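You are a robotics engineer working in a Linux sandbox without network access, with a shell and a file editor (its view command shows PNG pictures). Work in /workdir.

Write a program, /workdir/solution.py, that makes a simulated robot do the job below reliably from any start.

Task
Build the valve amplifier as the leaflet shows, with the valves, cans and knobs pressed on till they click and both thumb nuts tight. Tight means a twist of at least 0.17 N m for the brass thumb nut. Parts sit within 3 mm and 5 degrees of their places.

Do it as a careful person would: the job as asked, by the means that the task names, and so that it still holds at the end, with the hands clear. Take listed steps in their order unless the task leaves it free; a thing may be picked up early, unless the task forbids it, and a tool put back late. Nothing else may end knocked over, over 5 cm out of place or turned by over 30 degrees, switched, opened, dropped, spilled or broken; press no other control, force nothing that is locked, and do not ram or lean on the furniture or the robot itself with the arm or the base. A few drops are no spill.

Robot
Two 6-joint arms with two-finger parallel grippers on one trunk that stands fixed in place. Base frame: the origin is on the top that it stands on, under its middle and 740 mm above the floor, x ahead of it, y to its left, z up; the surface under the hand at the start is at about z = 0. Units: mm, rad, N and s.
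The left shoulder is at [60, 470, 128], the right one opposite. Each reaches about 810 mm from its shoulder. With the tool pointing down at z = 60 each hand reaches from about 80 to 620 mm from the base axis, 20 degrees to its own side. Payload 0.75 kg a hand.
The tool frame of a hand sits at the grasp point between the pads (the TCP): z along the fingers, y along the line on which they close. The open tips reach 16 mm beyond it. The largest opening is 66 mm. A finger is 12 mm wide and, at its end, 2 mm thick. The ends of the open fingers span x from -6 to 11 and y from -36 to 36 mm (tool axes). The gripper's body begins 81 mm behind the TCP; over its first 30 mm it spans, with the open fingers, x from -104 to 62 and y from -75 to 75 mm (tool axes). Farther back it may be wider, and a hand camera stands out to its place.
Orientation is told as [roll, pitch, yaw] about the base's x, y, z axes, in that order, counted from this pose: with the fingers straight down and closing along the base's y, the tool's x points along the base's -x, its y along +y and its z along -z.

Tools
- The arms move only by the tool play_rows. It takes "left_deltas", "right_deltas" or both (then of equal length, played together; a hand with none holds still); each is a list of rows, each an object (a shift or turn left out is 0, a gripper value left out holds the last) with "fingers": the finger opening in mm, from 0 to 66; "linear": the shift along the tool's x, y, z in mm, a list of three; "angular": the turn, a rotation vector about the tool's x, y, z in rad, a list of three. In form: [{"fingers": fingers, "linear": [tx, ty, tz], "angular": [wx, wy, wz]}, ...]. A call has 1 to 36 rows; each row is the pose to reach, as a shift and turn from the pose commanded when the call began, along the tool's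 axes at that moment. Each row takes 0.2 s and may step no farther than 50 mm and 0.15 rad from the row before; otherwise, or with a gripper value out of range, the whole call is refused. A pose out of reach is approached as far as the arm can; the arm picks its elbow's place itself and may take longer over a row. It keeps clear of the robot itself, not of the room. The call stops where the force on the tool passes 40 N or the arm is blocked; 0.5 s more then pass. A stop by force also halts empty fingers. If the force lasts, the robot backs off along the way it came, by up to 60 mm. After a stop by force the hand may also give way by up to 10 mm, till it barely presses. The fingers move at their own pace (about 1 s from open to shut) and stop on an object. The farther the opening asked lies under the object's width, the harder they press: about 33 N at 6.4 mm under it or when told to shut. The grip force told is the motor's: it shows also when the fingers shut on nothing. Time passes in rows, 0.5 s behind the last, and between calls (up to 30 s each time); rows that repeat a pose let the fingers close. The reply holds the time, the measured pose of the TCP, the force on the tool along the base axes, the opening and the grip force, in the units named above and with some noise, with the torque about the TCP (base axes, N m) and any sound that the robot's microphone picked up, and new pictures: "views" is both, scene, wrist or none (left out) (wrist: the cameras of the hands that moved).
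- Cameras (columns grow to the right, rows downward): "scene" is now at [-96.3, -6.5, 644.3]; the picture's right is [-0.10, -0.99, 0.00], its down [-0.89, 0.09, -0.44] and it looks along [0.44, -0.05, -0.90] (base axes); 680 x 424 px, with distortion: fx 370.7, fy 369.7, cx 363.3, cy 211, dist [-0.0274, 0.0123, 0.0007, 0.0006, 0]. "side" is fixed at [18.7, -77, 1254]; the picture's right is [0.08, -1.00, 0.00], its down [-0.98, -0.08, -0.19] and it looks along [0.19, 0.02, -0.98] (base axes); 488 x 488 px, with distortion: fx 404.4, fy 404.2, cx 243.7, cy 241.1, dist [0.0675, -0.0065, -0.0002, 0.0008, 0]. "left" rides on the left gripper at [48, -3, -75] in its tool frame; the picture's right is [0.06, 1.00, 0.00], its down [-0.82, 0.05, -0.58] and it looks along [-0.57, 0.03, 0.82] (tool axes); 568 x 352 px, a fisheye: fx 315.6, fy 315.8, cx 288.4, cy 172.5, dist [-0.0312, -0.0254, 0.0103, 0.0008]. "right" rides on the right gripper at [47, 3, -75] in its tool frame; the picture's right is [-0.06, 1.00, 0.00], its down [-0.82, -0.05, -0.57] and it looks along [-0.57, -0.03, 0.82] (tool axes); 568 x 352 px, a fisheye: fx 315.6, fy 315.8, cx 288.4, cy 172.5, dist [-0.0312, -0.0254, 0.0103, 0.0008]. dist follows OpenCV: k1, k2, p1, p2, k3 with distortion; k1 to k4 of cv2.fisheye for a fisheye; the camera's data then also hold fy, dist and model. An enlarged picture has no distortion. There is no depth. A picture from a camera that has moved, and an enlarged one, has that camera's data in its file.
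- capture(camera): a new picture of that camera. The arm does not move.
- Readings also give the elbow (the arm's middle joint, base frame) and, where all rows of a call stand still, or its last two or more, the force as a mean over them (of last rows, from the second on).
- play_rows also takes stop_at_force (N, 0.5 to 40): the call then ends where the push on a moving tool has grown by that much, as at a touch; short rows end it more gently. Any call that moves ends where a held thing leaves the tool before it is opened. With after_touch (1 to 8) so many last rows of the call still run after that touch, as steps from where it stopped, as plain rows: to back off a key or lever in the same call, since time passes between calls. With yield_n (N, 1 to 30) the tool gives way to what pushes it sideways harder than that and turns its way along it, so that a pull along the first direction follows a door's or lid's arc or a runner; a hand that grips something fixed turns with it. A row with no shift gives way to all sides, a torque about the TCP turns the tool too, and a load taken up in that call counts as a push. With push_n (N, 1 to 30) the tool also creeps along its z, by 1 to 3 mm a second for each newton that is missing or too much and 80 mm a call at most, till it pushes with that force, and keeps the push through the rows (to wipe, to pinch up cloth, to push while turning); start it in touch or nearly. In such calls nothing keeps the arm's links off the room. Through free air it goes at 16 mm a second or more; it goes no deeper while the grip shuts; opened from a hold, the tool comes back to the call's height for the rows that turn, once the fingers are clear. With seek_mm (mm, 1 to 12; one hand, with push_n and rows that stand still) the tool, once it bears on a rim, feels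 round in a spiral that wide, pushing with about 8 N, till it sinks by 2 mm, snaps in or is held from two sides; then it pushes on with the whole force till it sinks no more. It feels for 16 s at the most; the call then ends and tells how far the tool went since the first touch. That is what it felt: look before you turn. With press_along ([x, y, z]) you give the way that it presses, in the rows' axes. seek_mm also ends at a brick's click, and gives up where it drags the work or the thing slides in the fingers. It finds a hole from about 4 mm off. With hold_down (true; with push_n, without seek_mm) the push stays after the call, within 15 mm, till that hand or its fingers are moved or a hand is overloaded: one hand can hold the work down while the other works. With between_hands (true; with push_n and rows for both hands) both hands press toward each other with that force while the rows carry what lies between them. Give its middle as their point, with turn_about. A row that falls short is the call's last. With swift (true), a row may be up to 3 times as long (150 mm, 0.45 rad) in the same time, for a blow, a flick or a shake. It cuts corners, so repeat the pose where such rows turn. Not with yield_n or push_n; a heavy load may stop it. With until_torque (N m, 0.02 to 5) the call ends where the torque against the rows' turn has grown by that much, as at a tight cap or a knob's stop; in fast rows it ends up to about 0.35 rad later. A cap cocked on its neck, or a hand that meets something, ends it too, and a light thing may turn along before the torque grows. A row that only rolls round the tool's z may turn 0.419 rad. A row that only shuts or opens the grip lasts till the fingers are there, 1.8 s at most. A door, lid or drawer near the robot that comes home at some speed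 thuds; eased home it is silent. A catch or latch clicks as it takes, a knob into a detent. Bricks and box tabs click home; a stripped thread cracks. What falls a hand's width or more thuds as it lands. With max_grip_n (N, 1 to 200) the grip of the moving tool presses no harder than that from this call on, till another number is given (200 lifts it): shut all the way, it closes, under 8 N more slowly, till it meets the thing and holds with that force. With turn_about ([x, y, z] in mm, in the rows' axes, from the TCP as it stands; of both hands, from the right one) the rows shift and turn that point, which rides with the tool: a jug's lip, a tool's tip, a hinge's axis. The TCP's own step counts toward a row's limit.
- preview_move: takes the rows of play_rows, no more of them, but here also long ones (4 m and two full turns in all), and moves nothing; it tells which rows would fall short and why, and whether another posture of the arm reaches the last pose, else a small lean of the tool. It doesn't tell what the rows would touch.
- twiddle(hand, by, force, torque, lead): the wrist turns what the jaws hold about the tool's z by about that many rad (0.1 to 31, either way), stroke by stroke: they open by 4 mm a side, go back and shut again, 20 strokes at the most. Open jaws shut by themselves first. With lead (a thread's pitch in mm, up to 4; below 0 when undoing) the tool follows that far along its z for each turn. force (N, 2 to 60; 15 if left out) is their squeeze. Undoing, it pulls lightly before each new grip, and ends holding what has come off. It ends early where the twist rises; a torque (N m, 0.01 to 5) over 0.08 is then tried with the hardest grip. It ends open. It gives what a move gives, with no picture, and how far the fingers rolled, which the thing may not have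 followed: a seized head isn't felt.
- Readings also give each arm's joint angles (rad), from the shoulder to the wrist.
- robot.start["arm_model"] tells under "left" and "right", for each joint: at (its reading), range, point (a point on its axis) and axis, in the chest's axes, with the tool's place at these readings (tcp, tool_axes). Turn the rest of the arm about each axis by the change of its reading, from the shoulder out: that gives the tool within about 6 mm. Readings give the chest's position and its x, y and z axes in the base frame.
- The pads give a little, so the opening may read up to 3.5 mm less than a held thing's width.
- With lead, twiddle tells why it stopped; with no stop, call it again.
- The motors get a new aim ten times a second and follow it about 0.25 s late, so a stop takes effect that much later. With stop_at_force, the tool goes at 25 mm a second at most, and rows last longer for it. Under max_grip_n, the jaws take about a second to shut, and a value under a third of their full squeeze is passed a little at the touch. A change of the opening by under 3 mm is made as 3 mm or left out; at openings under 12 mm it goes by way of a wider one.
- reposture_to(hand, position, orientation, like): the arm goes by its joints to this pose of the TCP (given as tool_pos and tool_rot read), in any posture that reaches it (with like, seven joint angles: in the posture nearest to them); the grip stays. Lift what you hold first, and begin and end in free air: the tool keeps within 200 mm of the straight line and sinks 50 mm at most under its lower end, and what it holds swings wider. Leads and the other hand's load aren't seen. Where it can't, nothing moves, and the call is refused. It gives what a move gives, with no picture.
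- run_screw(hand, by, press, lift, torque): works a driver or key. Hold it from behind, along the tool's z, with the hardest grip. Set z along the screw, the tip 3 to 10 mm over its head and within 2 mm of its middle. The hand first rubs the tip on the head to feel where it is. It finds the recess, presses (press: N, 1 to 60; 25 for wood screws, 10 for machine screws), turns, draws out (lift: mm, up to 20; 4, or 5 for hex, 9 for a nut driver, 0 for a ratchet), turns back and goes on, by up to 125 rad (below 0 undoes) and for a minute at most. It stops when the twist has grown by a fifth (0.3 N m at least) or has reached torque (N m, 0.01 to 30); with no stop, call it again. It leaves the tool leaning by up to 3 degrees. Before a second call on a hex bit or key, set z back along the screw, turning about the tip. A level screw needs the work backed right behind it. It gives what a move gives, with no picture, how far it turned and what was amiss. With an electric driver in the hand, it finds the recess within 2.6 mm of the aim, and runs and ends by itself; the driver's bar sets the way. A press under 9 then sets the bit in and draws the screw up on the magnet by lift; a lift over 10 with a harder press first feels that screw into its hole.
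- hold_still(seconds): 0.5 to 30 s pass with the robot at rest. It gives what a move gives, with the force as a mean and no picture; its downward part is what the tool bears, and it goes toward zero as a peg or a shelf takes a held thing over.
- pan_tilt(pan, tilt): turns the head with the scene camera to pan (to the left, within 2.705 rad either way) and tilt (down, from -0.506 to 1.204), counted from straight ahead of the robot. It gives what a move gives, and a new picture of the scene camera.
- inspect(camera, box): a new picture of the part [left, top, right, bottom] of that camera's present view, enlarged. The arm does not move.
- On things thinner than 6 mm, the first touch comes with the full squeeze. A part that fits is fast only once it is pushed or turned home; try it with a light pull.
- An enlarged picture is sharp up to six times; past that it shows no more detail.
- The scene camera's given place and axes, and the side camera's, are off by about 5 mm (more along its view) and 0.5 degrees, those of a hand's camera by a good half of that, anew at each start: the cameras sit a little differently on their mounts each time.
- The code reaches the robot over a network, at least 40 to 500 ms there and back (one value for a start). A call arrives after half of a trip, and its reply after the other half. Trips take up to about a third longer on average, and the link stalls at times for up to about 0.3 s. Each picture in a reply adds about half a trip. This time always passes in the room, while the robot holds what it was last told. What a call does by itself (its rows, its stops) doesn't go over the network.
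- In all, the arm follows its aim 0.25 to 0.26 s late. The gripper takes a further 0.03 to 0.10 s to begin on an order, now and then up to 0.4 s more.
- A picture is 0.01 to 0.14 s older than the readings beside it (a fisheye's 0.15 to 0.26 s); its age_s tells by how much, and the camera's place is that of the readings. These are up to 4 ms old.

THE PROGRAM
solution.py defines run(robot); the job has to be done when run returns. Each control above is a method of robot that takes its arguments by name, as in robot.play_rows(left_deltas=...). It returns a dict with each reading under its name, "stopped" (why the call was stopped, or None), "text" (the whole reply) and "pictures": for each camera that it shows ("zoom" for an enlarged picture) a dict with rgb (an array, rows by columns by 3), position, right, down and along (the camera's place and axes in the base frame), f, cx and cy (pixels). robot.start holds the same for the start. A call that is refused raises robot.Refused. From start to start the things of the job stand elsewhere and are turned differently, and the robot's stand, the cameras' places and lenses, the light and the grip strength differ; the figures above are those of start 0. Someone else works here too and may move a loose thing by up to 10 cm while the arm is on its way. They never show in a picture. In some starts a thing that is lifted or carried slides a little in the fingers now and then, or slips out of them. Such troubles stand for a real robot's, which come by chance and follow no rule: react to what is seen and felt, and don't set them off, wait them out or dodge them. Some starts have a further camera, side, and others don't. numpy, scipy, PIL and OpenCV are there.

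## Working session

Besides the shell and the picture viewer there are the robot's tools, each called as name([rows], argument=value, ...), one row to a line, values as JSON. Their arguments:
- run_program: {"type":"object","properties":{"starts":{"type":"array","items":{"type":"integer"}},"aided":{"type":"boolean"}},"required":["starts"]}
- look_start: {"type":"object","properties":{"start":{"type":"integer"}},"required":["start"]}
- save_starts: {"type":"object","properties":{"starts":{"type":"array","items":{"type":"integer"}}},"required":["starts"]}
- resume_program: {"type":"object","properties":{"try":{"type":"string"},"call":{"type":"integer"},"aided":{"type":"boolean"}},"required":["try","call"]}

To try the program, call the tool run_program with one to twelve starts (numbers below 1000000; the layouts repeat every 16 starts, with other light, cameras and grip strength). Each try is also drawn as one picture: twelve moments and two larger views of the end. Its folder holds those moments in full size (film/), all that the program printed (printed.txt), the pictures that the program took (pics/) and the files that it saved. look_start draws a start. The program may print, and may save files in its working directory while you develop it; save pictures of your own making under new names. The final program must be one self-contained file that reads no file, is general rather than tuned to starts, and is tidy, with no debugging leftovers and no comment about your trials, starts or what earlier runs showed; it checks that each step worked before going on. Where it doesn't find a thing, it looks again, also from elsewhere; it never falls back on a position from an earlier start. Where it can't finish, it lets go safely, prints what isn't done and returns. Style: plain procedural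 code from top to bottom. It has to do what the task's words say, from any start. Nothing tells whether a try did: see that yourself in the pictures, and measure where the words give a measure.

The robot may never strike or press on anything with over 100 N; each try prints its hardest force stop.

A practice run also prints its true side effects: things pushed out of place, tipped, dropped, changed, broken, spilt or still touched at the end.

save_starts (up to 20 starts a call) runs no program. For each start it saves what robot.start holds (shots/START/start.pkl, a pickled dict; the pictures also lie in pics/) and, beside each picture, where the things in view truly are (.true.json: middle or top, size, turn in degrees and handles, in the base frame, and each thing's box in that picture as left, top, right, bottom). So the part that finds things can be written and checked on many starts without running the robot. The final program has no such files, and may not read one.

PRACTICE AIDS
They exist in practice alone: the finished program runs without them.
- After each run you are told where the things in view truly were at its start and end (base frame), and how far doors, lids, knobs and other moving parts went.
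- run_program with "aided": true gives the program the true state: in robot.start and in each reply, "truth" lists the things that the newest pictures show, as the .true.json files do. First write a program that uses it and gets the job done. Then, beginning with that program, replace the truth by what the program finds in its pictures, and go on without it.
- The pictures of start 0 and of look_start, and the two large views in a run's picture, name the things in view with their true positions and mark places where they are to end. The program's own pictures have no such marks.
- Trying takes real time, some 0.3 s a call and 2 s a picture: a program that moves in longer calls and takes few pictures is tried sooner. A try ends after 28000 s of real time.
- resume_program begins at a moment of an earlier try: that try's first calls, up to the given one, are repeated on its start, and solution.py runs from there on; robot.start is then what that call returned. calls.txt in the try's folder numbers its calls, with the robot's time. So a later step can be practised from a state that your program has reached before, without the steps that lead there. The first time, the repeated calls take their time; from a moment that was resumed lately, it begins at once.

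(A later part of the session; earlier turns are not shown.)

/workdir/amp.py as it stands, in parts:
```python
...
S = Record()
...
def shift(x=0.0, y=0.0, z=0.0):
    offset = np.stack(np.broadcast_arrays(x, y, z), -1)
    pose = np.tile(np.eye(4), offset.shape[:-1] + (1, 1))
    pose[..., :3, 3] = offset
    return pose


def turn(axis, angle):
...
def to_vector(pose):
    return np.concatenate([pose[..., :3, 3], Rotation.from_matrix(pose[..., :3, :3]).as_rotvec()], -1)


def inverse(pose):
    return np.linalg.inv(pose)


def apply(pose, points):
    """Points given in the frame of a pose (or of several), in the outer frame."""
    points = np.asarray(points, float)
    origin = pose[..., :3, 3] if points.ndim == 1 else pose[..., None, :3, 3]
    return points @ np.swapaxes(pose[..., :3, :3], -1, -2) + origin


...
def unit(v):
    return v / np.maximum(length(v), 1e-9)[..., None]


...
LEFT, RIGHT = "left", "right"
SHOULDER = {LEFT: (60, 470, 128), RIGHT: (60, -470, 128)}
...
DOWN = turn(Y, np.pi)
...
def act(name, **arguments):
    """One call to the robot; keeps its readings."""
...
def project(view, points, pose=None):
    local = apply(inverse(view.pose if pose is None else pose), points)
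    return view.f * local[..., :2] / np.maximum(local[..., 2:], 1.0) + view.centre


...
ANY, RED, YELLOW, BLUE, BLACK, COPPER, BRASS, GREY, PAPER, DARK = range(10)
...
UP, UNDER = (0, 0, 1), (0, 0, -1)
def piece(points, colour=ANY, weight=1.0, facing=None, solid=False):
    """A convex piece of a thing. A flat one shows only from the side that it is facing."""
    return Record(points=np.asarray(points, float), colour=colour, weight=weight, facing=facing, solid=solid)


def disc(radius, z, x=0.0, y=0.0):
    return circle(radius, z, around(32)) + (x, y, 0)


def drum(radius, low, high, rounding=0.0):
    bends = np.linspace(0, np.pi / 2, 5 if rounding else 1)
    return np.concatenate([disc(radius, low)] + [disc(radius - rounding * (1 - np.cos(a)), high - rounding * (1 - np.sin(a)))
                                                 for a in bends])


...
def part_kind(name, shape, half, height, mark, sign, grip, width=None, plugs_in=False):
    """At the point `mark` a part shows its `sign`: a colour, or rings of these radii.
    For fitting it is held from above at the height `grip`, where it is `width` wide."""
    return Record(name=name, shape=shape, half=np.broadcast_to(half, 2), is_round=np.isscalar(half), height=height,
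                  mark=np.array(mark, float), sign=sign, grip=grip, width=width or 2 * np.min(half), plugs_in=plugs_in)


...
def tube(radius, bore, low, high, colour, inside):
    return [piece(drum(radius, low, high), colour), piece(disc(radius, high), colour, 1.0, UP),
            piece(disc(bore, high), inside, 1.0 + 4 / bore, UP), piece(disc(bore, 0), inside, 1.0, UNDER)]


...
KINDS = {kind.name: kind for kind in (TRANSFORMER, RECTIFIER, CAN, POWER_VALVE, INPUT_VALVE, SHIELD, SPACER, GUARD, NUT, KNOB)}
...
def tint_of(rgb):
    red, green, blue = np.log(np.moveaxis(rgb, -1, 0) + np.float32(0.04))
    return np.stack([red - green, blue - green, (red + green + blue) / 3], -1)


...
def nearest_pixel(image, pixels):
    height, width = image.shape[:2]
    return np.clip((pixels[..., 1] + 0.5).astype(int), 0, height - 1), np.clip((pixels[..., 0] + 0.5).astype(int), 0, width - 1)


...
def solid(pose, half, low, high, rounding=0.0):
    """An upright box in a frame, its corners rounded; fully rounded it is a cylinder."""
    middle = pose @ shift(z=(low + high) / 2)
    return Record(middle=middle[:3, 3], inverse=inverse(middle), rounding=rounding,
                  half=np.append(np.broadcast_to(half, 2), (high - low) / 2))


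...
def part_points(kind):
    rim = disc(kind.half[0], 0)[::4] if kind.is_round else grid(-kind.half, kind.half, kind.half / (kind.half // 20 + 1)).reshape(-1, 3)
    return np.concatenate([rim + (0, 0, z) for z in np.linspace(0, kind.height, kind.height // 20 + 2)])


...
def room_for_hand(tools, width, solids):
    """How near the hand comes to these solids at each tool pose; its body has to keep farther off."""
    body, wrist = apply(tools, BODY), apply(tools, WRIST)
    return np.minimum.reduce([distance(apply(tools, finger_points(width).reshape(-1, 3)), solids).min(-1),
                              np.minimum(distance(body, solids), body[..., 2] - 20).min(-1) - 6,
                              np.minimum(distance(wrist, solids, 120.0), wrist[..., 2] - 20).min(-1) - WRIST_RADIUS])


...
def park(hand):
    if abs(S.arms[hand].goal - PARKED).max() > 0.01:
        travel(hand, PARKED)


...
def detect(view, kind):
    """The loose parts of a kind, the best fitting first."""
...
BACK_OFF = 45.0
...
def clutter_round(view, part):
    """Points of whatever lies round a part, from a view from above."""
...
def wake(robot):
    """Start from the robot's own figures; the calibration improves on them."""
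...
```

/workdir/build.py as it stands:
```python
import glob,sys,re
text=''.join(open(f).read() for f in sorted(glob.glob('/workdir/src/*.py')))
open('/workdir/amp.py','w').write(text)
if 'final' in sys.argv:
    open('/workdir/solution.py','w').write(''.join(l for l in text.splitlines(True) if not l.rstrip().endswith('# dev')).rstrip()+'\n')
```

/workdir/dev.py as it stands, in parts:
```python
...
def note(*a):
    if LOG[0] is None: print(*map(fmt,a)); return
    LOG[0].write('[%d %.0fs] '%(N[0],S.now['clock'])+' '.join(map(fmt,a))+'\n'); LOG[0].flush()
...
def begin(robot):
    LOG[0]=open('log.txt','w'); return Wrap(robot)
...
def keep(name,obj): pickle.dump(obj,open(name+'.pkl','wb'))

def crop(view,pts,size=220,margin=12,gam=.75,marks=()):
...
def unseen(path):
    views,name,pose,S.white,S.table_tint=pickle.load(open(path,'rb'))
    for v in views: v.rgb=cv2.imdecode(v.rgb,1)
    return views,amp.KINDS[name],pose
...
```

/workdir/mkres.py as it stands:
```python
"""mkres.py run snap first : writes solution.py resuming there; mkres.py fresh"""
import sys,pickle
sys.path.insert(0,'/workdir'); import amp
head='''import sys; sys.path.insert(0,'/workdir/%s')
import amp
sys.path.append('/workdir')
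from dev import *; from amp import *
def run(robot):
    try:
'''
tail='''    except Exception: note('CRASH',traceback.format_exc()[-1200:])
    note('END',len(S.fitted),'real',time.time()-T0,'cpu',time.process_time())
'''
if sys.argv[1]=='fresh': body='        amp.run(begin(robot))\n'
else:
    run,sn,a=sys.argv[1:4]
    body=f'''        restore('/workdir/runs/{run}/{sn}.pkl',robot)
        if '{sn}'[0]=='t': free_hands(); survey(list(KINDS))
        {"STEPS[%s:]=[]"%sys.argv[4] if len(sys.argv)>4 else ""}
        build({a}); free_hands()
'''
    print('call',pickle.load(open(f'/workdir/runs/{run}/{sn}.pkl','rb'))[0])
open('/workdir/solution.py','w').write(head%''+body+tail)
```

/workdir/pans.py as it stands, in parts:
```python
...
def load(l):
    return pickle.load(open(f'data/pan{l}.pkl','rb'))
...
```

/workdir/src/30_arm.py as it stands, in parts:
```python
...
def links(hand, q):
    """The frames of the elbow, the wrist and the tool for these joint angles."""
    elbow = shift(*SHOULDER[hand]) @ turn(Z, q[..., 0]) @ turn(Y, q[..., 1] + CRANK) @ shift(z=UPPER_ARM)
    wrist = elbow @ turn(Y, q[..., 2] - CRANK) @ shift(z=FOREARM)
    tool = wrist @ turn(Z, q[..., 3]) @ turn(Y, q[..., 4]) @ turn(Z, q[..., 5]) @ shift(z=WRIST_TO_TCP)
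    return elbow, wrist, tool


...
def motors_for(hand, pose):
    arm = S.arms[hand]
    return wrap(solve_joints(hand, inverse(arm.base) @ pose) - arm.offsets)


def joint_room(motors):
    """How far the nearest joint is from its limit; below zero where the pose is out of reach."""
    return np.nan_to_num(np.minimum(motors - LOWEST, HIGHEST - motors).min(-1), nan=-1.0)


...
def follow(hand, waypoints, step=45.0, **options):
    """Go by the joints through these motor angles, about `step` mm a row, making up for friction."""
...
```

```bash
cd /workdir && sed -n '/^889 /,/^894 /p' runs/022_start2/acts.txt | cut -c1-420; grep "^\[890\|^\[836" runs/022_start2/log.txt | cut -c1-220; python3 - <<'E'
from dev import *; from amp import *
import glob
ims=[]
for f in ['0684_examine','0836_examine','0750_held','0753_held','0830_seated']:
    views,kind,pose=unseen(f'runs/022_start2/seen/{f}.pkl')
    for v in views:
        ims.append(crop(v,apply(pose,part_points(kind)),300,5))
        px=nearest_pixel(v.rgb,project(v,apply(pose,np.r_[disc(8,14)[::8]])))
        print(f,v.camera,tint_of(v.rgb[px]/S.white[v.camera]).round(2).tolist())
ims.append(ims[0]*0)
cv2.imwrite('v/a.png',np.vstack([np.hstack(ims[:5]),np.hstack(ims[5:10])])[...,::-1])
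E
```

```text
889 play_rows {'right_deltas': 1, 'fingers': 66.0} t=1992.1 p=[66.5, -341.0, 126.0] F=[-0.5, 2.3, 0.6] w=65.9 g=0.0 stop=None 
890 inspect {'camera': 'right', 'box': [207, 28, 382, 198]}
891 play_rows {'right_deltas': 15} t=1997.3 p=[60.4, -323.2, 95.1] F=[0.5, -0.7, 2.0] w=65.9 g=0.0 stop=None right hand out of reach, approached as far as the arm can: row 14 (row 14: the arm would meet the robot's body; short by 24.0 mm and 0.0 rad)
892 play_rows {'right_deltas': 1, 'fingers': 66.0} t=1998.4 p=[60.4, -323.4, 94.6] F=[-0.3, 1.3, 2.8] w=65.9 g=0.0 stop=None 
893 play_rows {'right_deltas': 5} t=2000.3 p=[60.5, -326.8, 141.9] F=[-0.4, -0.1, -2.4] w=65.9 g=0.1 stop=None 
894 reposture_to {'hand': 'right'} t=2001.3 p=[60.0, -326.8, 142.2] F=[0.0, -0.1, -1.7] w=65.9 g=0.0 stop=None 
[836 1844s] examined thumb nut 0.50 [  52.91 -334.72    5.1 ] [ 0.31 -0.06 -1.9 ] [ 0. -0.  1.]
[836 1844s]   grip right to fit it [ 0.    0.   19.    0.   -0.    2.36] room -8.22 -8.22 -8.22 cost 0.00 reach 0.17 438
[836 1844s] TROUBLE thumb nut there is no room to grip the thumb nut
[836 1844s] snapshot t1 836
[890 1992s] examined thumb nut 0.52 [  52.69 -334.76    5.46] [ 0.09 -0.1  -1.54] [ 0. -0.  1.]
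[890 1992s]   grip right to fit it [ 0.    0.   19.    0.   -0.    2.36] room -5.37 -5.37 -5.37 cost 0.00 reach 0.17 240
[890 1992s]   travel right [  55.55 -331.28   68.73] ways 11 lack 0 [25.93 -5.64]
0684_examine right [[0.2, -0.96, -0.54], [0.22, -0.94, -0.73], [0.22, -1.01, -1.04], [0.21, -0.97, -0.68]]
0684_examine right [[0.2, -0.94, -0.46], [0.18, -0.94, -0.29], [0.16, -0.79, -0.18], [0.19, -0.93, -0.37]]
0836_examine right [[0.23, -1.02, -1.12], [0.22, -0.97, -0.73], [0.23, -0.93, -0.84], [0.22, -0.94, -0.78]]
0836_examine right [[0.22, -0.94, -0.9], [0.24, -1.02, -1.03], [0.25, -1.06, -1.17], [0.22, -0.98, -1.02]]
0750_held left [[0.21, -1.06, -1.88], [0.29, -1.1, -2.07], [0.26, -0.93, -2.19], [0.28, -1.01, -2.0]]
0753_held left [[0.2, -1.05, -1.61], [0.23, -1.08, -1.97], [0.25, -1.02, -1.79], [0.21, -1.18, -1.69]]
0753_held scene [[0.21, -0.92, -1.39], [0.22, -0.95, -1.54], [0.21, -1.19, -1.59], [0.19, -1.05, -1.42]]
0830_seated left [[0.21, -0.96, -0.5], [0.23, -1.09, -1.29], [0.22, -0.96, -0.58], [0.2, -0.92, -0.34]]
0830_seated scene [[0.21, -0.91, -0.88], [0.22, -0.98, -0.93], [0.23, -0.96, -0.91], [0.22, -0.92, -0.87]]
```

View /workdir/v/a.png

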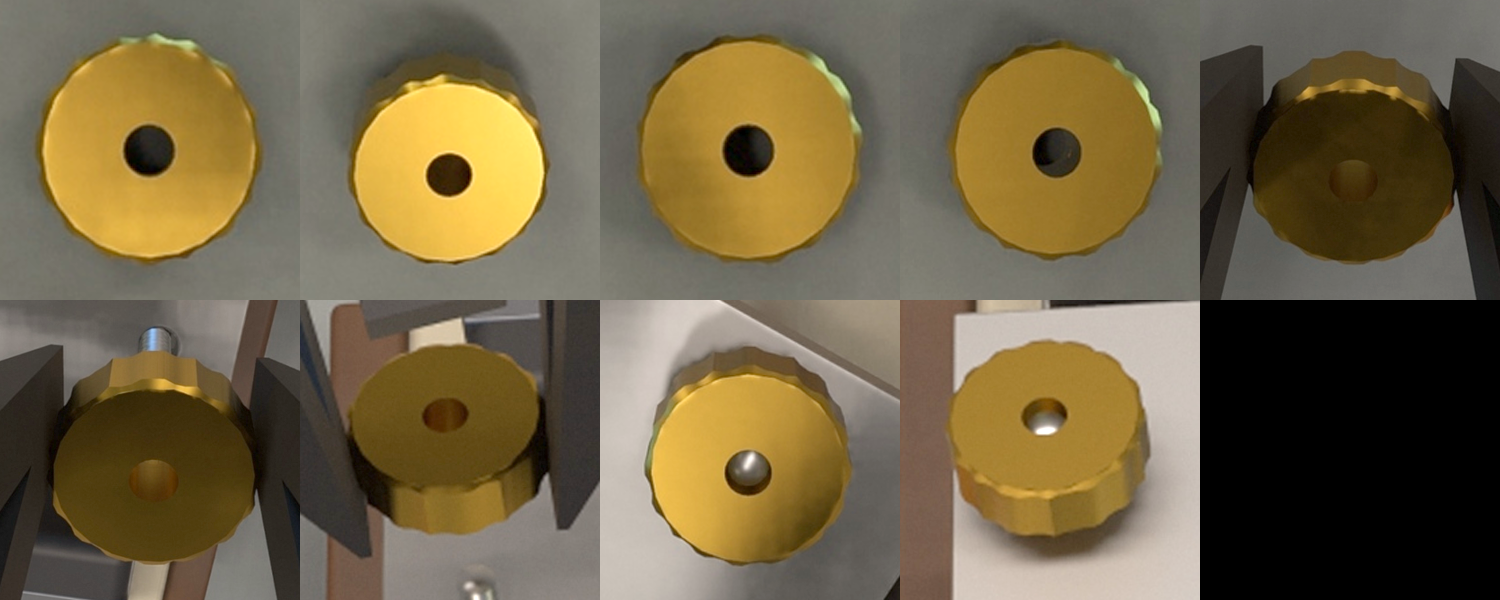

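```bash
cd /workdir && cat > solution.py <<'E'
import sys; sys.path.insert(0,'/workdir')
from dev import *; from amp import *
def run(robot):
    wake(begin(robot)); hand=RIGHT; out=[]
    park(hand); follow(hand,[motors_for(hand,shift(60,-250,200)@DOWN)])
    rng=np.random.default_rng(0)
    while len(out)<260:
        r=rng.uniform(115,215); a=np.pi/2+rng.normal()*.3
        T=shift(60+r*np.cos(a),-470+r*np.sin(a),rng.uniform(15,120))@turn(Z,rng.uniform(-3.14,3.14))@turn(Y,rng.uniform(0,.5))@DOWN@turn(Z,rng.uniform(-3.14,3.14))
        if joint_room(motors_for(hand,T))<0.05: continue
        v=to_vector(inverse(S.arms[hand].aim)@T)
        rep=robot.preview_move(right_deltas=[{'linear':v[:3].tolist(),'angular':v[3:].tolist()}])
        out.append((T,rep['text']))
        if len(out)<6: note(rep['text'][:500],list(rep))
    keep('prev',out)
E
```

```text
(no output)
```

run_program(starts=[2])

```text
start 2: the program ran to its end; ended at 104 s after 263 calls; force stops 0; side effects: none; picture: runs/023_start2/film.png
truly, at the start (base frame, mm): amplifier chassis middle [329.0, -108.0, 57.0], turned -92.0 degrees; valve guard middle [478.0, -100.0, 19.0], turned -90.0 degrees; output transformer middle [484.0, -315.0, 25.0], turned 56.0 degrees; valve shield middle [315.0, -485.0, 33.0], turned 23.0 degrees; guard spacer middle [124.0, -214.0, 26.0], turned -19.0 degrees; output transformer middle [544.0, -443.0, 25.0], turned -120.0 degrees; valve shield middle [356.0, -365.0, 33.0], turned 2.0 degrees; guard spacer middle [180.0, -102.0, 26.0], turned -26.0 degrees; rectifier valve middle [328.0, 325.0, 16.0], turned 164.0 degrees; capacitor can middle [105.0, 128.0, 15.0], turned 137.0 degrees; capacitor can middle [506.0, 143.0, 15.0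], turned 98.0 degrees; input valve middle [495.0, 234.0, 15.0], turned 172.0 degrees; input valve middle [475.0, 351.0, 15.0], turned 102.0 degrees; power valve middle [497.0, 172.0, 45.0], turned -10.0 degrees; power valve middle [191.0, 280.0, 15.0], turned 92.0 degrees; brass thumb nut middle [51.0, -332.0, 7.0], turned 162.0 degrees
truly, at the end (base frame, mm): amplifier chassis middle [329.0, -108.0, 57.0], turned -92.0 degrees; valve guard middle [478.0, -100.0, 19.0], turned -90.0 degrees; output transformer middle [484.0, -315.0, 25.0], turned 56.0 degrees; valve shield middle [315.0, -485.0, 33.0], turned 23.0 degrees; guard spacer middle [124.0, -214.0, 26.0], turned -19.0 degrees; output transformer middle [544.0, -443.0, 25.0], turned -120.0 degrees; valve shield middle [356.0, -365.0, 33.0], turned 2.0 degrees; guard spacer middle [180.0, -102.0, 26.0], turned -26.0 degrees; rectifier valve middle [328.0, 325.0, 16.0], turned 164.0 degrees; capacitor can middle [105.0, 128.0, 15.0], turned 137.0 degrees; capacitor can middle [506.0, 143.0, 15.0], turned 98.0 degrees; input valve middle [495.0, 234.0, 15.0], turned 172.0 degrees; input valve middle [475.0, 351.0, 15.0], turned 102.0 degrees; power valve middle [497.0, 172.0, 45.0], turned -10.0 degrees; power valve middle [191.0, 280.0, 15.0], turned 92.0 degrees; brass thumb nut middle [51.0, -332.0, 7.0], turned 162.0 degrees
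```

```bash
cd /workdir && cat runs/023_start2/log.txt | cut -c1-700
```

```text
[1 1s]   travel right [ 233.13 -470.    304.45] ways 1 lack 0 [54. 54.]
[3 8s] every row is in reach ['stopped', 'text', 'every row is in reach', 'pictures']
[3 8s] every row is in reach ['stopped', 'text', 'every row is in reach', 'pictures']
[3 8s] right hand would fall short: row 1 (row 1: joint 6 at its end (1 is at the shoulder); short by 36.0 mm and 0.75 rad; another posture of the arm reaches the last pose) ['stopped', 'text', 'right hand would fall short', 'pictures']
[3 8s] right hand would fall short: row 1 (row 1: the arm would meet the robot's body; short by 43.0 mm and 0.646 rad; no clear posture reaches the last pose from here) ['stopped', 'text', 'right hand would fall short', 'pictures']
[3 8s] every row is in reach ['stopped', 'text', 'every row is in reach', 'pictures']
```

```bash
cd /workdir && python3 - <<'E'
from dev import *; from amp import *
out=pickle.load(open('runs/023_start2/prev.pkl','rb'))
import collections
print(collections.Counter(re.sub(r'[\d.]+','#',t)[:110] for _,t in out))
D=[(T,'body' in t and 'no clear' in t) for T,t in out if 'every' in t or ('body' in t and 'no clear' in t)]
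T=np.array([d[0] for d in D]); bad=np.array([d[1] for d in D]); print(len(D),bad.sum())
foot=shift(60,-470)
def err(room):
    o=np.argsort(room); e=[(bad[o][i:].sum()+(~bad[o][:i]).sum(),room[o][i]) for i in range(len(o))]; return min(e)
res=[]
for R in (50,60,75,90):
  for H in (100,140,180,220,300):
    for R0,H0 in ((110,46),(100,20),(90,46),(110,70)):
        room=room_for_hand(T,66,[solid(foot,R0,0,H0,R0),solid(foot,R,0,H,R)]); res.append((*err(room),R,H,R0,H0,room[bad].max(),room[~bad].min()))
for r in sorted(res)[:8]: print(np.round(r,1))
room=room_for_hand(T,66,[solid(foot,110,0,46,110),solid(foot,75,0,180,75)])
print(np.sort(room[bad]).round(),np.sort(room[~bad])[:40].round())
E
```

```text
Counter({'every row is in reach': 136, 'right hand would fall short: row # (row #: joint # at its end (# is at the shoulder); short by # mm and # rad;': 63, "right hand would fall short: row # (row #: the arm would meet the robot's body; short by # mm and # rad; no cl": 61})
197 61
[ 10.    6.   50.  140.  110.   70.   13.6   3.4]
[ 11.    5.3  60.  140.  110.   70.   13.6  -2. ]
[ 12.    7.2  50.  100.  110.   70.   21.7   3.4]
[ 12.    7.2  60.  100.  110.   70.   21.7   3.4]
[ 12.    7.2  75.  100.  110.   70.   21.7  -4.9]
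[ 13.    3.4  90.  100.  110.   70.   21.7 -12.6]
[ 14.    2.4  50.  180.  110.   70.   12.1 -25.8]
[ 14.   31.2  50.  100.   90.   46.   40.3  20.1]
[-46. -45. -42. -42. -40. -38. -36. -35. -33. -31. -31. -30. -29. -29. -29. -27. -26. -25. -25. -25. -23. -23. -23. -23. -22. -22. -21. -19. -19. -19. -16. -16. -15. -14. -14. -13. -12. -11. -10.  -9.  -8.  -7.  -6.
  -5.  -2.  -2.  -2.  -1.  -0.  -0.   2.   2.   3.   4.   4.   5.   6.   7.   9.  16.  21.] [-28. -26. -20. -19. -19. -16. -16. -15. -15. -11. -11. -10. -10.  -9.  -7.  -7.  -7.  -7.  -7.  -5.  -5.  -4.  -3.  -3.  -3.  -2.  -2.  -1.  -1.  -0.   1.   3.   3.   3.   5.   6.   6.   7.   8.   8.]
```

```bash
cd /workdir && cat > ed.py <<'E'
def sub(p,a,b):
    p='/workdir/'+p if '.' in p else __import__('glob').glob(f'/workdir/src/{p}_*.py')[0]
    s=open(p).read(); assert s.count(a)==1,(p,s.count(a),a); open(p,'w').write(s.replace(a,b))
E
python3 - <<'E'
from ed import sub
sub('44','BRASS: ((0.2, -0.85, -0.8), (0.13, 0.35, 0.9))','BRASS: ((0.21, -0.92, -1.0), (0.13, 0.35, 1.3))')
sub('44','''NUT = part_kind("thumb nut", tube(12.2, 2.8, 5, 14, BRASS, ANY), 12.2, 14, (0, 0, 12), BRASS, 19)''',
'''NUT = part_kind("thumb nut", [piece(drum(12.2, 5, 14, 0.6), BRASS), piece(disc(11.7, 14), BRASS, 0.7, UP), piece(disc(2.75, 14), ANY, 2.0, UP)],
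                12.2, 14, (0, 0, 12), BRASS, 19)''')
sub('48','solid(foot, 110, 0, 46, 110), solid(foot, 75, 0, 180, 75)','solid(foot, 110, 0, 72, 110), solid(foot, 65, 0, 170, 65)')
sub('55','(10, 10, 1.5 * free, 0.01 * free, 0.01 * free, 0.3)','(10, 10, 0.03, 0.01 * free, 0.01 * free, 0.3)')
sub('55','''        S.loose += detect(S.overview, KINDS[name])[:missing]
''','''        if missing:
            S.loose += detect(S.overview, KINDS[name])[:missing]
''')
sub('60','''    best = worth.argmax()
    note("  grip"''','''    ranked = np.argsort(-worth)[:30]
    best = next((index for index in ranked if not checked or clear_of_robot(hand, tools[index])), ranked[0])
    note("  grip"''')
sub('60','def choose_grip(hand, part, seat, clutter=()):','''def clear_of_robot(hand, tool):
    """Ask the robot whether its own body leaves room for a grip and for the way into it."""
    for pose in (tool, tool @ shift(z=-BACK_OFF)):
        closer = shift(*4 * unit(SHOULDER[hand] - pose[:3, 3]) * (1, 1, 0)) @ pose
        rows = rows_to(hand, links(hand, motors_for(hand, closer[None]))[2])
        if "no clear posture" in act("preview_move", **{hand + "_deltas": rows})["text"]:
            return False
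    return True


def choose_grip(hand, part, seat, clutter=(), checked=False):''')
sub('60','clutter_round(views[0], part))','clutter_round(views[0], part), checked=True)')
sub('60','if scores.max() < 0.25:','if scores.max() < 0.2:')
sub('30','''def play(hand, aims, fingers=None, **options):''','''def rows_to(hand, aims):
    return [{"linear": v[:3].tolist(), "angular": v[3:].tolist()} for v in to_vector(inverse(S.arms[hand].aim) @ aims)]


def play(hand, aims, fingers=None, **options):''')
sub('30','''    arm = S.arms[hand]
    rows = [{"linear": v[:3].tolist(), "angular": v[3:].tolist()} for v in to_vector(inverse(arm.aim) @ aims)]
''','''    arm, rows = S.arms[hand], rows_to(hand, aims)
''')
sub('70','NUT.grip + 0.5','NUT.grip + 2')
E
python3 build.py && python3 mkres.py fresh
```

```text
(no output)
```

run_program(starts=[0,1,2,3,4,5,6,7])

```text
start 0: the program ran to its end; ended at 1961 s after 991 calls; force stops 0; side effects: none; picture: runs/024_start0/film.png
truly, at the start (base frame, mm): amplifier chassis middle [247.0, -153.0, 57.0], turned -178.0 degrees; valve guard middle [478.0, -101.0, 19.0], turned -93.0 degrees; output transformer middle [507.0, -389.0, 25.0], turned 93.0 degrees; valve shield middle [345.0, -376.0, 33.0], turned -163.0 degrees; guard spacer middle [311.0, -477.0, 26.0], turned -139.0 degrees; output transformer middle [615.0, -508.0, 25.0], turned -157.0 degrees; valve shield middle [189.0, -411.0, 33.0], turned 74.0 degrees; guard spacer middle [361.0, -287.0, 26.0], turned -63.0 degrees; rectifier valve middle [208.0, 152.0, 16.0], turned 64.0 degrees; capacitor can middle [451.0, 79.0, 15.0], turned -7.0 degrees; capacitor can middle [468.0, 303.0, 15.0], turned 89.0 degrees; input valve middle [222.0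, 6.0, 15.0], turned -71.0 degrees; input valve middle [142.0, 108.0, 15.0], turned 65.0 degrees; power valve middle [351.0, 22.0, 15.0], turned -11.0 degrees; power valve middle [252.0, 139.0, 15.0], turned 163.0 degrees; brass thumb nut middle [230.0, -340.0, 7.0], turned -163.0 degrees
truly, at the end (base frame, mm): amplifier chassis middle [247.0, -153.0, 57.0], turned -178.0 degrees; valve guard middle [246.0, -145.0, 99.0], turned -178.0 degrees; output transformer middle [368.0, -210.0, 70.0], turned -178.0 degrees; valve shield middle [217.0, -145.0, 78.0], turned -170.0 degrees; guard spacer middle [104.0, -150.0, 71.0], turned -124.0 degrees; output transformer middle [130.0, -218.0, 70.0], turned 2.0 degrees; valve shield middle [277.0, -145.0, 78.0], turned 26.0 degrees; guard spacer middle [390.0, -140.0, 71.0], turned -81.0 degrees; rectifier valve middle [249.0, -215.0, 96.0], turned 126.0 degrees; capacitor can middle [197.0, -217.0, 82.0], turned 84.0 degrees; capacitor can middle [301.0, -213.0, 82.0], turned 96.0 degrees; input valve middle [216.0, -146.0, 81.0], turned 81.0 degrees; input valve middle [276.0, -144.0, 81.0], turned 104.0 degrees; power valve middle [334.0, -142.0, 91.0], turned 77.0 degrees; power valve middle [159.0, -148.0, 91.0], turned 95.0 degrees; brass thumb nut middle [389.0, -140.0, 109.0], turned 120.0 degrees

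start 1: the program ran to its end; ended at 2192 s after 1079 calls; force stops 1, the hardest at 40 N; side effects: none; picture: runs/024_start1/film.png
truly, at the start (base frame, mm): amplifier chassis middle [315.0, -150.0, 57.0], turned -90.0 degrees; valve guard middle [479.0, -157.0, 19.0], turned -94.0 degrees; output transformer middle [283.0, -392.0, 25.0], turned 19.0 degrees; valve shield middle [583.0, -433.0, 33.0], turned 173.0 degrees; guard spacer middle [99.0, -230.0, 26.0], turned -61.0 degrees; output transformer middle [470.0, -503.0, 25.0], turned -172.0 degrees; valve shield middle [229.0, -459.0, 33.0], turned -176.0 degrees; guard spacer middle [354.0, -446.0, 26.0], turned 21.0 degrees; rectifier valve middle [80.0, -95.0, 16.0], turned 90.0 degrees; capacitor can middle [179.0, 96.0, 15.0], turned -47.0 degrees; capacitor can middle [488.0, 82.0, 20.0], turned -4.0 degrees; input valve middle [148.0, 227.0, 14.0], turned 138.0 degrees; input valve middle [425.0, 280.0, 15.0], turned -110.0 degrees; power valve middle [169.0, -22.0, 45.0], turned 164.0 degrees; power valve middle [530.0, 159.0, 15.0], turned 89.0 degrees; brass thumb nut middle [447.0, -375.0, 7.0], turned -110.0 degrees
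truly, at the end (base frame, mm): amplifier chassis middle [315.0, -150.0, 57.0], turned -90.0 degrees; valve guard middle [307.0, -149.0, 99.0], turned 90.0 degrees; output transformer middle [376.0, -31.0, 70.0], turned 90.0 degrees; valve shield middle [306.0, -180.0, 78.0], turned 53.0 degrees; guard spacer middle [307.0, -6.0, 71.0], turned -68.0 degrees; output transformer middle [376.0, -269.0, 70.0], turned -90.0 degrees; valve shield middle [307.0, -119.0, 78.0], turned -62.0 degrees; guard spacer middle [307.0, -293.0, 71.0], turned 142.0 degrees; rectifier valve middle [360.0, -175.0, 71.0], turned 150.0 degrees; capacitor can middle [377.0, -98.0, 82.0], turned 4.0 degrees; capacitor can middle [377.0, -202.0, 82.0], turned 26.0 degrees; input valve middle [307.0, -120.0, 81.0], turned 24.0 degrees; input valve middle [307.0, -180.0, 82.0], turned 83.0 degrees; power valve middle [307.0, -238.0, 91.0], turned 59.0 degrees; power valve middle [307.0, -62.0, 91.0], turned 49.0 degrees; brass thumb nut middle [307.0, -7.0, 109.0], turned -165.0 degrees
rectifier valve: the left hand has no room to look at the part
valve shield: the valve shield does not go into its seat

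start 2: the program ran to its end; ended at 1897 s after 903 calls; force stops 0; side effects: none; picture: runs/024_start2/film.png
truly, at the start (base frame, mm): amplifier chassis middle [329.0, -108.0, 57.0], turned -92.0 degrees; valve guard middle [478.0, -100.0, 19.0], turned -90.0 degrees; output transformer middle [484.0, -315.0, 25.0], turned 56.0 degrees; valve shield middle [315.0, -485.0, 33.0], turned 23.0 degrees; guard spacer middle [124.0, -214.0, 26.0], turned -19.0 degrees; output transformer middle [544.0, -443.0, 25.0], turned -120.0 degrees; valve shield middle [356.0, -365.0, 33.0], turned 2.0 degrees; guard spacer middle [180.0, -102.0, 26.0], turned -26.0 degrees; rectifier valve middle [328.0, 325.0, 16.0], turned 164.0 degrees; capacitor can middle [105.0, 128.0, 15.0], turned 137.0 degrees; capacitor can middle [506.0, 143.0, 15.0], turned 98.0 degrees; input valve middle [495.0, 234.0, 15.0], turned 172.0 degrees; input valve middle [475.0, 351.0, 15.0], turned 102.0 degrees; power valve middle [497.0, 172.0, 45.0], turned -10.0 degrees; power valve middle [191.0, 280.0, 15.0], turned 92.0 degrees; brass thumb nut middle [51.0, -332.0, 7.0], turned 162.0 degrees
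truly, at the end (base frame, mm): amplifier chassis middle [329.0, -108.0, 57.0], turned -92.0 degrees; valve guard middle [478.0, -100.0, 19.0], turned -90.0 degrees; output transformer middle [387.0, -229.0, 70.0], turned 88.0 degrees; valve shield middle [321.0, -136.0, 78.0], turned 138.0 degrees; guard spacer middle [316.0, -251.0, 71.0], turned 2.0 degrees; output transformer middle [394.0, 10.0, 70.0], turned -92.0 degrees; valve shield middle [321.0, -78.0, 78.0], turned 114.0 degrees; guard spacer middle [325.0, 35.0, 71.0], turned -103.0 degrees; rectifier valve middle [391.0, -109.0, 96.0], turned -103.0 degrees; capacitor can middle [392.0, -57.0, 82.0], turned 9.0 degrees; capacitor can middle [389.0, -161.0, 82.0], turned -116.0 degrees; input valve middle [320.0, -137.0, 81.0], turned -55.0 degrees; input valve middle [322.0, -77.0, 81.0], turned -79.0 degrees; power valve middle [318.0, -195.0, 91.0], turned 178.0 degrees; power valve middle [323.0, -19.0, 91.0], turned 66.0 degrees; brass thumb nut middle [51.0, -332.0, 7.0], turned 162.0 degrees
power valve: the power valve is not where it was seen
power valve: the fingers met something before they were round the power valve
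input valve: the fingers met something before they were round the input valve
input valve: the fingers met something before they were round the input valve
valve shield: the valve shield has been moved
valve guard: no valve guard was found
valve guard: no valve guard was found
valve guard: no valve guard was found
valve guard: no valve guard was found
valve guard: no valve guard was found
valve guard: no valve guard was found
Not done: a valve guard is not fitted.
Not done: a thumb nut is not fitted.
Not done: a thumb nut is not fitted.
Not done: a knob is not fitted.
Not done: a knob is not fitted.

start 3: the program ran to its end; ended at 549 s after 297 calls; force stops 0; side effects: amp rectifier is still touched; picture: runs/024_start3/film.png
truly, at the start (base frame, mm): amplifier chassis middle [315.0, -100.0, 57.0], turned -90.0 degrees; valve guard middle [478.0, -100.0, 19.0], turned -90.0 degrees; output transformer middle [439.0, -367.0, 25.0], turned 9.0 degrees; valve shield middle [594.0, -382.0, 33.0], turned -97.0 degrees; guard spacer middle [251.0, -417.0, 26.0], turned -55.0 degrees; output transformer middle [109.0, -330.0, 25.0], turned 85.0 degrees; valve shield middle [335.0, -346.0, 33.0], turned 105.0 degrees; guard spacer middle [321.0, -458.0, 26.0], turned 160.0 degrees; rectifier valve middle [491.0, 108.0, 16.0], turned 50.0 degrees; capacitor can middle [162.0, 102.0, 15.0], turned -87.0 degrees; capacitor can middle [541.0, 198.0, 36.0], turned -33.0 degrees; input valve middle [96.0, -55.0, 15.0], turned -46.0 degrees; input valve middle [491.0, 170.0, 14.0], turned -45.0 degrees; power valve middle [482.0, 328.0, 15.0], turned 28.0 degrees; power valve middle [371.0, 324.0, 15.0], turned 143.0 degrees; brass thumb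 nut middle [507.0, -436.0, 7.0], turned -143.0 degrees
truly, at the end (base frame, mm): amplifier chassis middle [315.0, -100.0, 57.0], turned -90.0 degrees; valve guard middle [478.0, -100.0, 19.0], turned -90.0 degrees; output transformer middle [376.0, 19.0, 70.0], turned 90.0 degrees; valve shield middle [594.0, -382.0, 33.0], turned -97.0 degrees; guard spacer middle [251.0, -417.0, 26.0], turned -55.0 degrees; output transformer middle [376.0, -220.0, 70.0], turned 90.0 degrees; valve shield middle [334.0, -422.0, 33.0], turned 105.0 degrees; guard spacer middle [321.0, -458.0, 26.0], turned 160.0 degrees; rectifier valve middle [228.0, -472.0, 269.0], turned 99.0 degrees; capacitor can middle [162.0, 102.0, 15.0], turned -87.0 degrees; capacitor can middle [541.0, 198.0, 36.0], turned -33.0 degrees; input valve middle [96.0, -55.0, 15.0], turned -46.0 degrees; input valve middle [491.0, 170.0, 14.0], turned -45.0 degrees; power valve middle [482.0, 328.0, 15.0], turned 28.0 degrees; power valve middle [371.0, 324.0, 15.0], turned 143.0 degrees; brass thumb nut middle [507.0, -436.0, 7.0], turned -143.0 degrees
rectifier valve: the rectifier valve is not where it was seen
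rectifier valve: the fingers met something before they were round the rectifier valve
rectifier valve: the fingers met something before they were round the rectifier valve
rectifier valve: the rectifier valve cannot be made out in the right hand
rectifier valve: there is no free place to put the rectifier valve down
rectifier valve: there is no free place to put the rectifier valve down
clearing the hands: there is no free place to put the rectifier valve down
clearing the hands: there is no free place to put the rectifier valve down
clearing the hands: there is no free place to put the rectifier valve down
Not done: a rectifier valve is not fitted.
Not done: a capacitor can is not fitted.
Not done: a capacitor can is not fitted.
Not done: a power valve is not fitted.
Not done: a power valve is not fitted.
Not done: a input valve is not fitted.
Not done: a input valve is not fitted.
Not done: a valve shield is not fitted.
Not done: a valve shield is not fitted.
Not done: a guard spacer is not fitted.
Not done: a guard spacer is not fitted.
Not done: a valve guard is not fitted.
Not done: a thumb nut is not fitted.
Not done: a thumb nut is not fitted.
Not done: a knob is not fitted.
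Not done: a knob is not fitted.

start 4: the program ran to its end; ended at 1797 s after 973 calls; force stops 0; side effects: none; picture: runs/024_start4/film.png
truly, at the start (base frame, mm): amplifier chassis middle [197.0, -178.0, 57.0], turned -180.0 degrees; valve guard middle [456.0, -125.0, 19.0], turned -89.0 degrees; output transformer middle [472.0, -394.0, 25.0], turned 161.0 degrees; valve shield middle [400.0, -489.0, 33.0], turned -13.0 degrees; guard spacer middle [296.0, -444.0, 26.0], turned -164.0 degrees; output transformer middle [204.0, -474.0, 25.0], turned 4.0 degrees; valve shield middle [195.0, -383.0, 33.0], turned -14.0 degrees; guard spacer middle [450.0, -318.0, 26.0], turned -84.0 degrees; rectifier valve middle [201.0, 12.0, 16.0], turned -161.0 degrees; capacitor can middle [302.0, 312.0, 15.0], turned 139.0 degrees; capacitor can middle [571.0, 185.0, 15.0], turned -148.0 degrees; input valve middle [222.0, 182.0, 14.0], turned 96.0 degrees; input valve middle [155.0, 232.0, 15.0], turned -119.0 degrees; power valve middle [112.0, -5.0, 15.0], turned -87.0 degrees; power valve middle [358.0, 37.0, 15.0], turned -47.0 degrees; brass thumb nut middle [552.0, -432.0, 7.0], turned -139.0 degrees
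truly, at the end (base frame, mm): amplifier chassis middle [197.0, -178.0, 57.0], turned -180.0 degrees; valve guard middle [197.0, -170.0, 99.0], turned 0.0 degrees; output transformer middle [78.0, -241.0, 70.0], turned -180.0 degrees; valve shield middle [167.0, -171.0, 78.0], turned -6.0 degrees; guard spacer middle [340.0, -169.0, 71.0], turned -175.0 degrees; output transformer middle [317.0, -239.0, 70.0], turned 0.0 degrees; valve shield middle [227.0, -171.0, 78.0], turned -13.0 degrees; guard spacer middle [54.0, -172.0, 71.0], turned 50.0 degrees; rectifier valve middle [197.0, -240.0, 96.0], turned 114.0 degrees; capacitor can middle [249.0, -240.0, 82.0], turned 84.0 degrees; capacitor can middle [145.0, -241.0, 82.0], turned 88.0 degrees; input valve middle [167.0, -171.0, 81.0], turned -168.0 degrees; input valve middle [227.0, -170.0, 81.0], turned 81.0 degrees; power valve middle [109.0, -171.0, 91.0], turned 87.0 degrees; power valve middle [285.0, -170.0, 91.0], turned 60.0 degrees; brass thumb nut middle [54.0, -171.0, 109.0], turned -84.0 degrees

start 5: the program ran to its end; ended at 395 s after 193 calls; force stops 0; side effects: none; picture: runs/024_start5/film.png
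truly, at the start (base frame, mm): amplifier chassis middle [210.0, -101.0, 57.0], turned -91.0 degrees; valve guard middle [457.0, -76.0, 19.0], turned -95.0 degrees; output transformer middle [626.0, -389.0, 25.0], turned -75.0 degrees; valve shield middle [325.0, -391.0, 33.0], turned 114.0 degrees; guard spacer middle [268.0, -506.0, 26.0], turned 168.0 degrees; output transformer middle [516.0, -438.0, 25.0], turned 0.0 degrees; valve shield middle [394.0, -426.0, 33.0], turned -89.0 degrees; guard spacer middle [140.0, -325.0, 26.0], turned 101.0 degrees; rectifier valve middle [483.0, 144.0, 50.0], turned 104.0 degrees; capacitor can middle [426.0, 325.0, 15.0], turned 180.0 degrees; capacitor can middle [117.0, 171.0, 15.0], turned -88.0 degrees; input valve middle [248.0, 327.0, 15.0], turned 72.0 degrees; input valve middle [365.0, 344.0, 15.0], turned 131.0 degrees; power valve middle [554.0, 221.0, 15.0], turned 46.0 degrees; power valve middle [217.0, 129.0, 15.0], turned -47.0 degrees; brass thumb nut middle [346.0, -181.0, 7.0], turned 111.0 degrees
truly, at the end (base frame, mm): amplifier chassis middle [210.0, -101.0, 57.0], turned -91.0 degrees; valve guard middle [457.0, -76.0, 19.0], turned -95.0 degrees; output transformer middle [270.0, -221.0, 70.0], turned -91.0 degrees; valve shield middle [325.0, -391.0, 33.0], turned 114.0 degrees; guard spacer middle [268.0, -506.0, 26.0], turned 168.0 degrees; output transformer middle [274.0, 19.0, 70.0], turned 89.0 degrees; valve shield middle [394.0, -426.0, 33.0], turned -89.0 degrees; guard spacer middle [140.0, -325.0, 26.0], turned 101.0 degrees; rectifier valve middle [272.0, -101.0, 97.0], turned 63.0 degrees; capacitor can middle [426.0, 325.0, 15.0], turned 180.0 degrees; capacitor can middle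 [117.0, 171.0, 15.0], turned -88.0 degrees; input valve middle [248.0, 327.0, 15.0], turned 72.0 degrees; input valve middle [365.0, 344.0, 15.0], turned 131.0 degrees; power valve middle [554.0, 221.0, 15.0], turned 46.0 degrees; power valve middle [217.0, 129.0, 15.0], turned -47.0 degrees; brass thumb nut middle [346.0, -181.0, 7.0], turned 111.0 degrees
output transformer: the output transformer has been moved
  r = _umath_linalg.det(a, signature=signature)

start 6: the program ran to its end; ended at 1289 s after 715 calls; force stops 0; side effects: none; picture: runs/024_start6/film.png
truly, at the start (base frame, mm): amplifier chassis middle [315.0, -100.0, 57.0], turned -90.0 degrees; valve guard middle [475.0, -70.0, 19.0], turned -89.0 degrees; output transformer middle [469.0, -341.0, 25.0], turned 42.0 degrees; valve shield middle [326.0, -352.0, 33.0], turned 139.0 degrees; guard spacer middle [455.0, -423.0, 26.0], turned 20.0 degrees; output transformer middle [492.0, -492.0, 25.0], turned -44.0 degrees; valve shield middle [299.0, -424.0, 33.0], turned 164.0 degrees; guard spacer middle [397.0, -431.0, 26.0], turned -90.0 degrees; rectifier valve middle [376.0, 327.0, 16.0], turned 11.0 degrees; capacitor can middle [372.0, 128.0, 43.0], turned 178.0 degrees; capacitor can middle [213.0, 263.0, 15.0], turned 98.0 degrees; input valve middle [508.0, 296.0, 15.0], turned -164.0 degrees; input valve middle [113.0, 93.0, 15.0], turned -117.0 degrees; power valve middle [194.0, 146.0, 15.0], turned 102.0 degrees; power valve middle [565.0, 150.0, 15.0], turned -44.0 degrees; brass thumb nut middle [618.0, -407.0, 7.0], turned 3.0 degrees
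truly, at the end (base frame, mm): amplifier chassis middle [315.0, -100.0, 57.0], turned -90.0 degrees; valve guard middle [475.0, -70.0, 19.0], turned -89.0 degrees; output transformer middle [376.0, 19.0, 70.0], turned 90.0 degrees; valve shield middle [326.0, -352.0, 33.0], turned 139.0 degrees; guard spacer middle [455.0, -423.0, 26.0], turned 20.0 degrees; output transformer middle [376.0, -219.0, 70.0], turned -90.0 degrees; valve shield middle [299.0, -424.0, 33.0], turned 164.0 degrees; guard spacer middle [397.0, -431.0, 26.0], turned -90.0 degrees; rectifier valve middle [377.0, -100.0, 96.0], turned 151.0 degrees; capacitor can middle [377.0, -152.0, 82.0], turned -120.0 degrees; capacitor can middle [377.0, -48.0, 82.0], turned 159.0 degrees; input valve middle [307.0, -70.0, 81.0], turned 41.0 degrees; input valve middle [272.0, -151.0, 61.0], turned 128.0 degrees; power valve middle [307.0, -12.0, 91.0], turned 99.0 degrees; power valve middle [307.0, -188.0, 91.0], turned 12.0 degrees; brass thumb nut middle [618.0, -407.0, 7.0], turned 3.0 degrees
output transformer: the hand was stopped on its way
power valve: the power valve is not where it was seen
input valve: the hand was stopped on its way
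input valve: the input valve is not where it was seen
input valve: the input valve is not where it was seen
input valve: the input valve is not where it was seen
input valve: the input valve is not where it was seen
input valve: the input valve is not where it was seen
Not done: a input valve is not fitted.
Not done: a valve shield is not fitted.
Not done: a valve shield is not fitted.
Not done: a guard spacer is not fitted.
Not done: a guard spacer is not fitted.
Not done: a valve guard is not fitted.
Not done: a thumb nut is not fitted.
Not done: a thumb nut is not fitted.
Not done: a knob is not fitted.
Not done: a knob is not fitted.

start 7: the program ran to its end; ended at 507 s after 216 calls; force stops 0; side effects: none; picture: runs/024_start7/film.png
truly, at the start (base frame, mm): amplifier chassis middle [315.0, -100.0, 57.0], turned -90.0 degrees; valve guard middle [464.0, -96.0, 19.0], turned -91.0 degrees; output transformer middle [433.0, -419.0, 25.0], turned 59.0 degrees; valve shield middle [578.0, -461.0, 33.0], turned 70.0 degrees; guard spacer middle [508.0, -324.0, 26.0], turned -113.0 degrees; output transformer middle [598.0, -372.0, 25.0], turned -175.0 degrees; valve shield middle [319.0, -434.0, 33.0], turned -153.0 degrees; guard spacer middle [146.0, -140.0, 26.0], turned 131.0 degrees; rectifier valve middle [407.0, 312.0, 16.0], turned -26.0 degrees; capacitor can middle [231.0, 194.0, 20.0], turned 175.0 degrees; capacitor can middle [508.0, 206.0, 15.0], turned -48.0 degrees; input valve middle [623.0, 185.0, 15.0], turned 99.0 degrees; input valve middle [299.0, 345.0, 15.0], turned 79.0 degrees; power valve middle [219.0, 112.0, 19.0], turned -178.0 degrees; power valve middle [126.0, 5.0, 15.0], turned 108.0 degrees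; brass thumb nut middle [360.0, -348.0, 7.0], turned -10.0 degrees
truly, at the end (base frame, mm): amplifier chassis middle [315.0, -100.0, 57.0], turned -90.0 degrees; valve guard middle [464.0, -96.0, 19.0], turned -91.0 degrees; output transformer middle [377.0, 20.0, 70.0], turned 90.0 degrees; valve shield middle [578.0, -461.0, 33.0], turned 70.0 degrees; guard spacer middle [508.0, -324.0, 26.0], turned -113.0 degrees; output transformer middle [693.0, -365.0, 26.0], turned 102.0 degrees; valve shield middle [319.0, -434.0, 33.0], turned -153.0 degrees; guard spacer middle [146.0, -140.0, 26.0], turned 131.0 degrees; rectifier valve middle [407.0, 312.0, 16.0], turned -26.0 degrees; capacitor can middle [231.0, 194.0, 20.0], turned 175.0 degrees; capacitor can middle [508.0, 206.0, 15.0], turned -48.0 degrees; input valve middle [623.0, 185.0, 15.0], turned 99.0 degrees; input valve middle [299.0, 345.0, 15.0], turned 79.0 degrees; power valve middle [219.0, 112.0, 19.0], turned -178.0 degrees; power valve middle [126.0, 5.0, 15.0], turned 108.0 degrees; brass thumb nut middle [360.0, -348.0, 7.0], turned -10.0 degrees
output transformer: the hand was stopped on its way
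output transformer: the output transformer is not where it was seen
output transformer: the output transformer is not where it was seen
output transformer: the output transformer is not where it was seen
output transformer: the output transformer is not where it was seen
output transformer: the output transformer is not where it was seen
Not done: a output transformer is not fitted.
Not done: a rectifier valve is not fitted.
Not done: a capacitor can is not fitted.
Not done: a capacitor can is not fitted.
Not done: a power valve is not fitted.
Not done: a power valve is not fitted.
Not done: a input valve is not fitted.
Not done: a input valve is not fitted.
Not done: a valve shield is not fitted.
Not done: a valve shield is not fitted.
Not done: a guard spacer is not fitted.
Not done: a guard spacer is not fitted.
Not done: a valve guard is not fitted.
Not done: a thumb nut is not fitted.
Not done: a thumb nut is not fitted.
Not done: a knob is not fitted.
Not done: a knob is not fitted.
```

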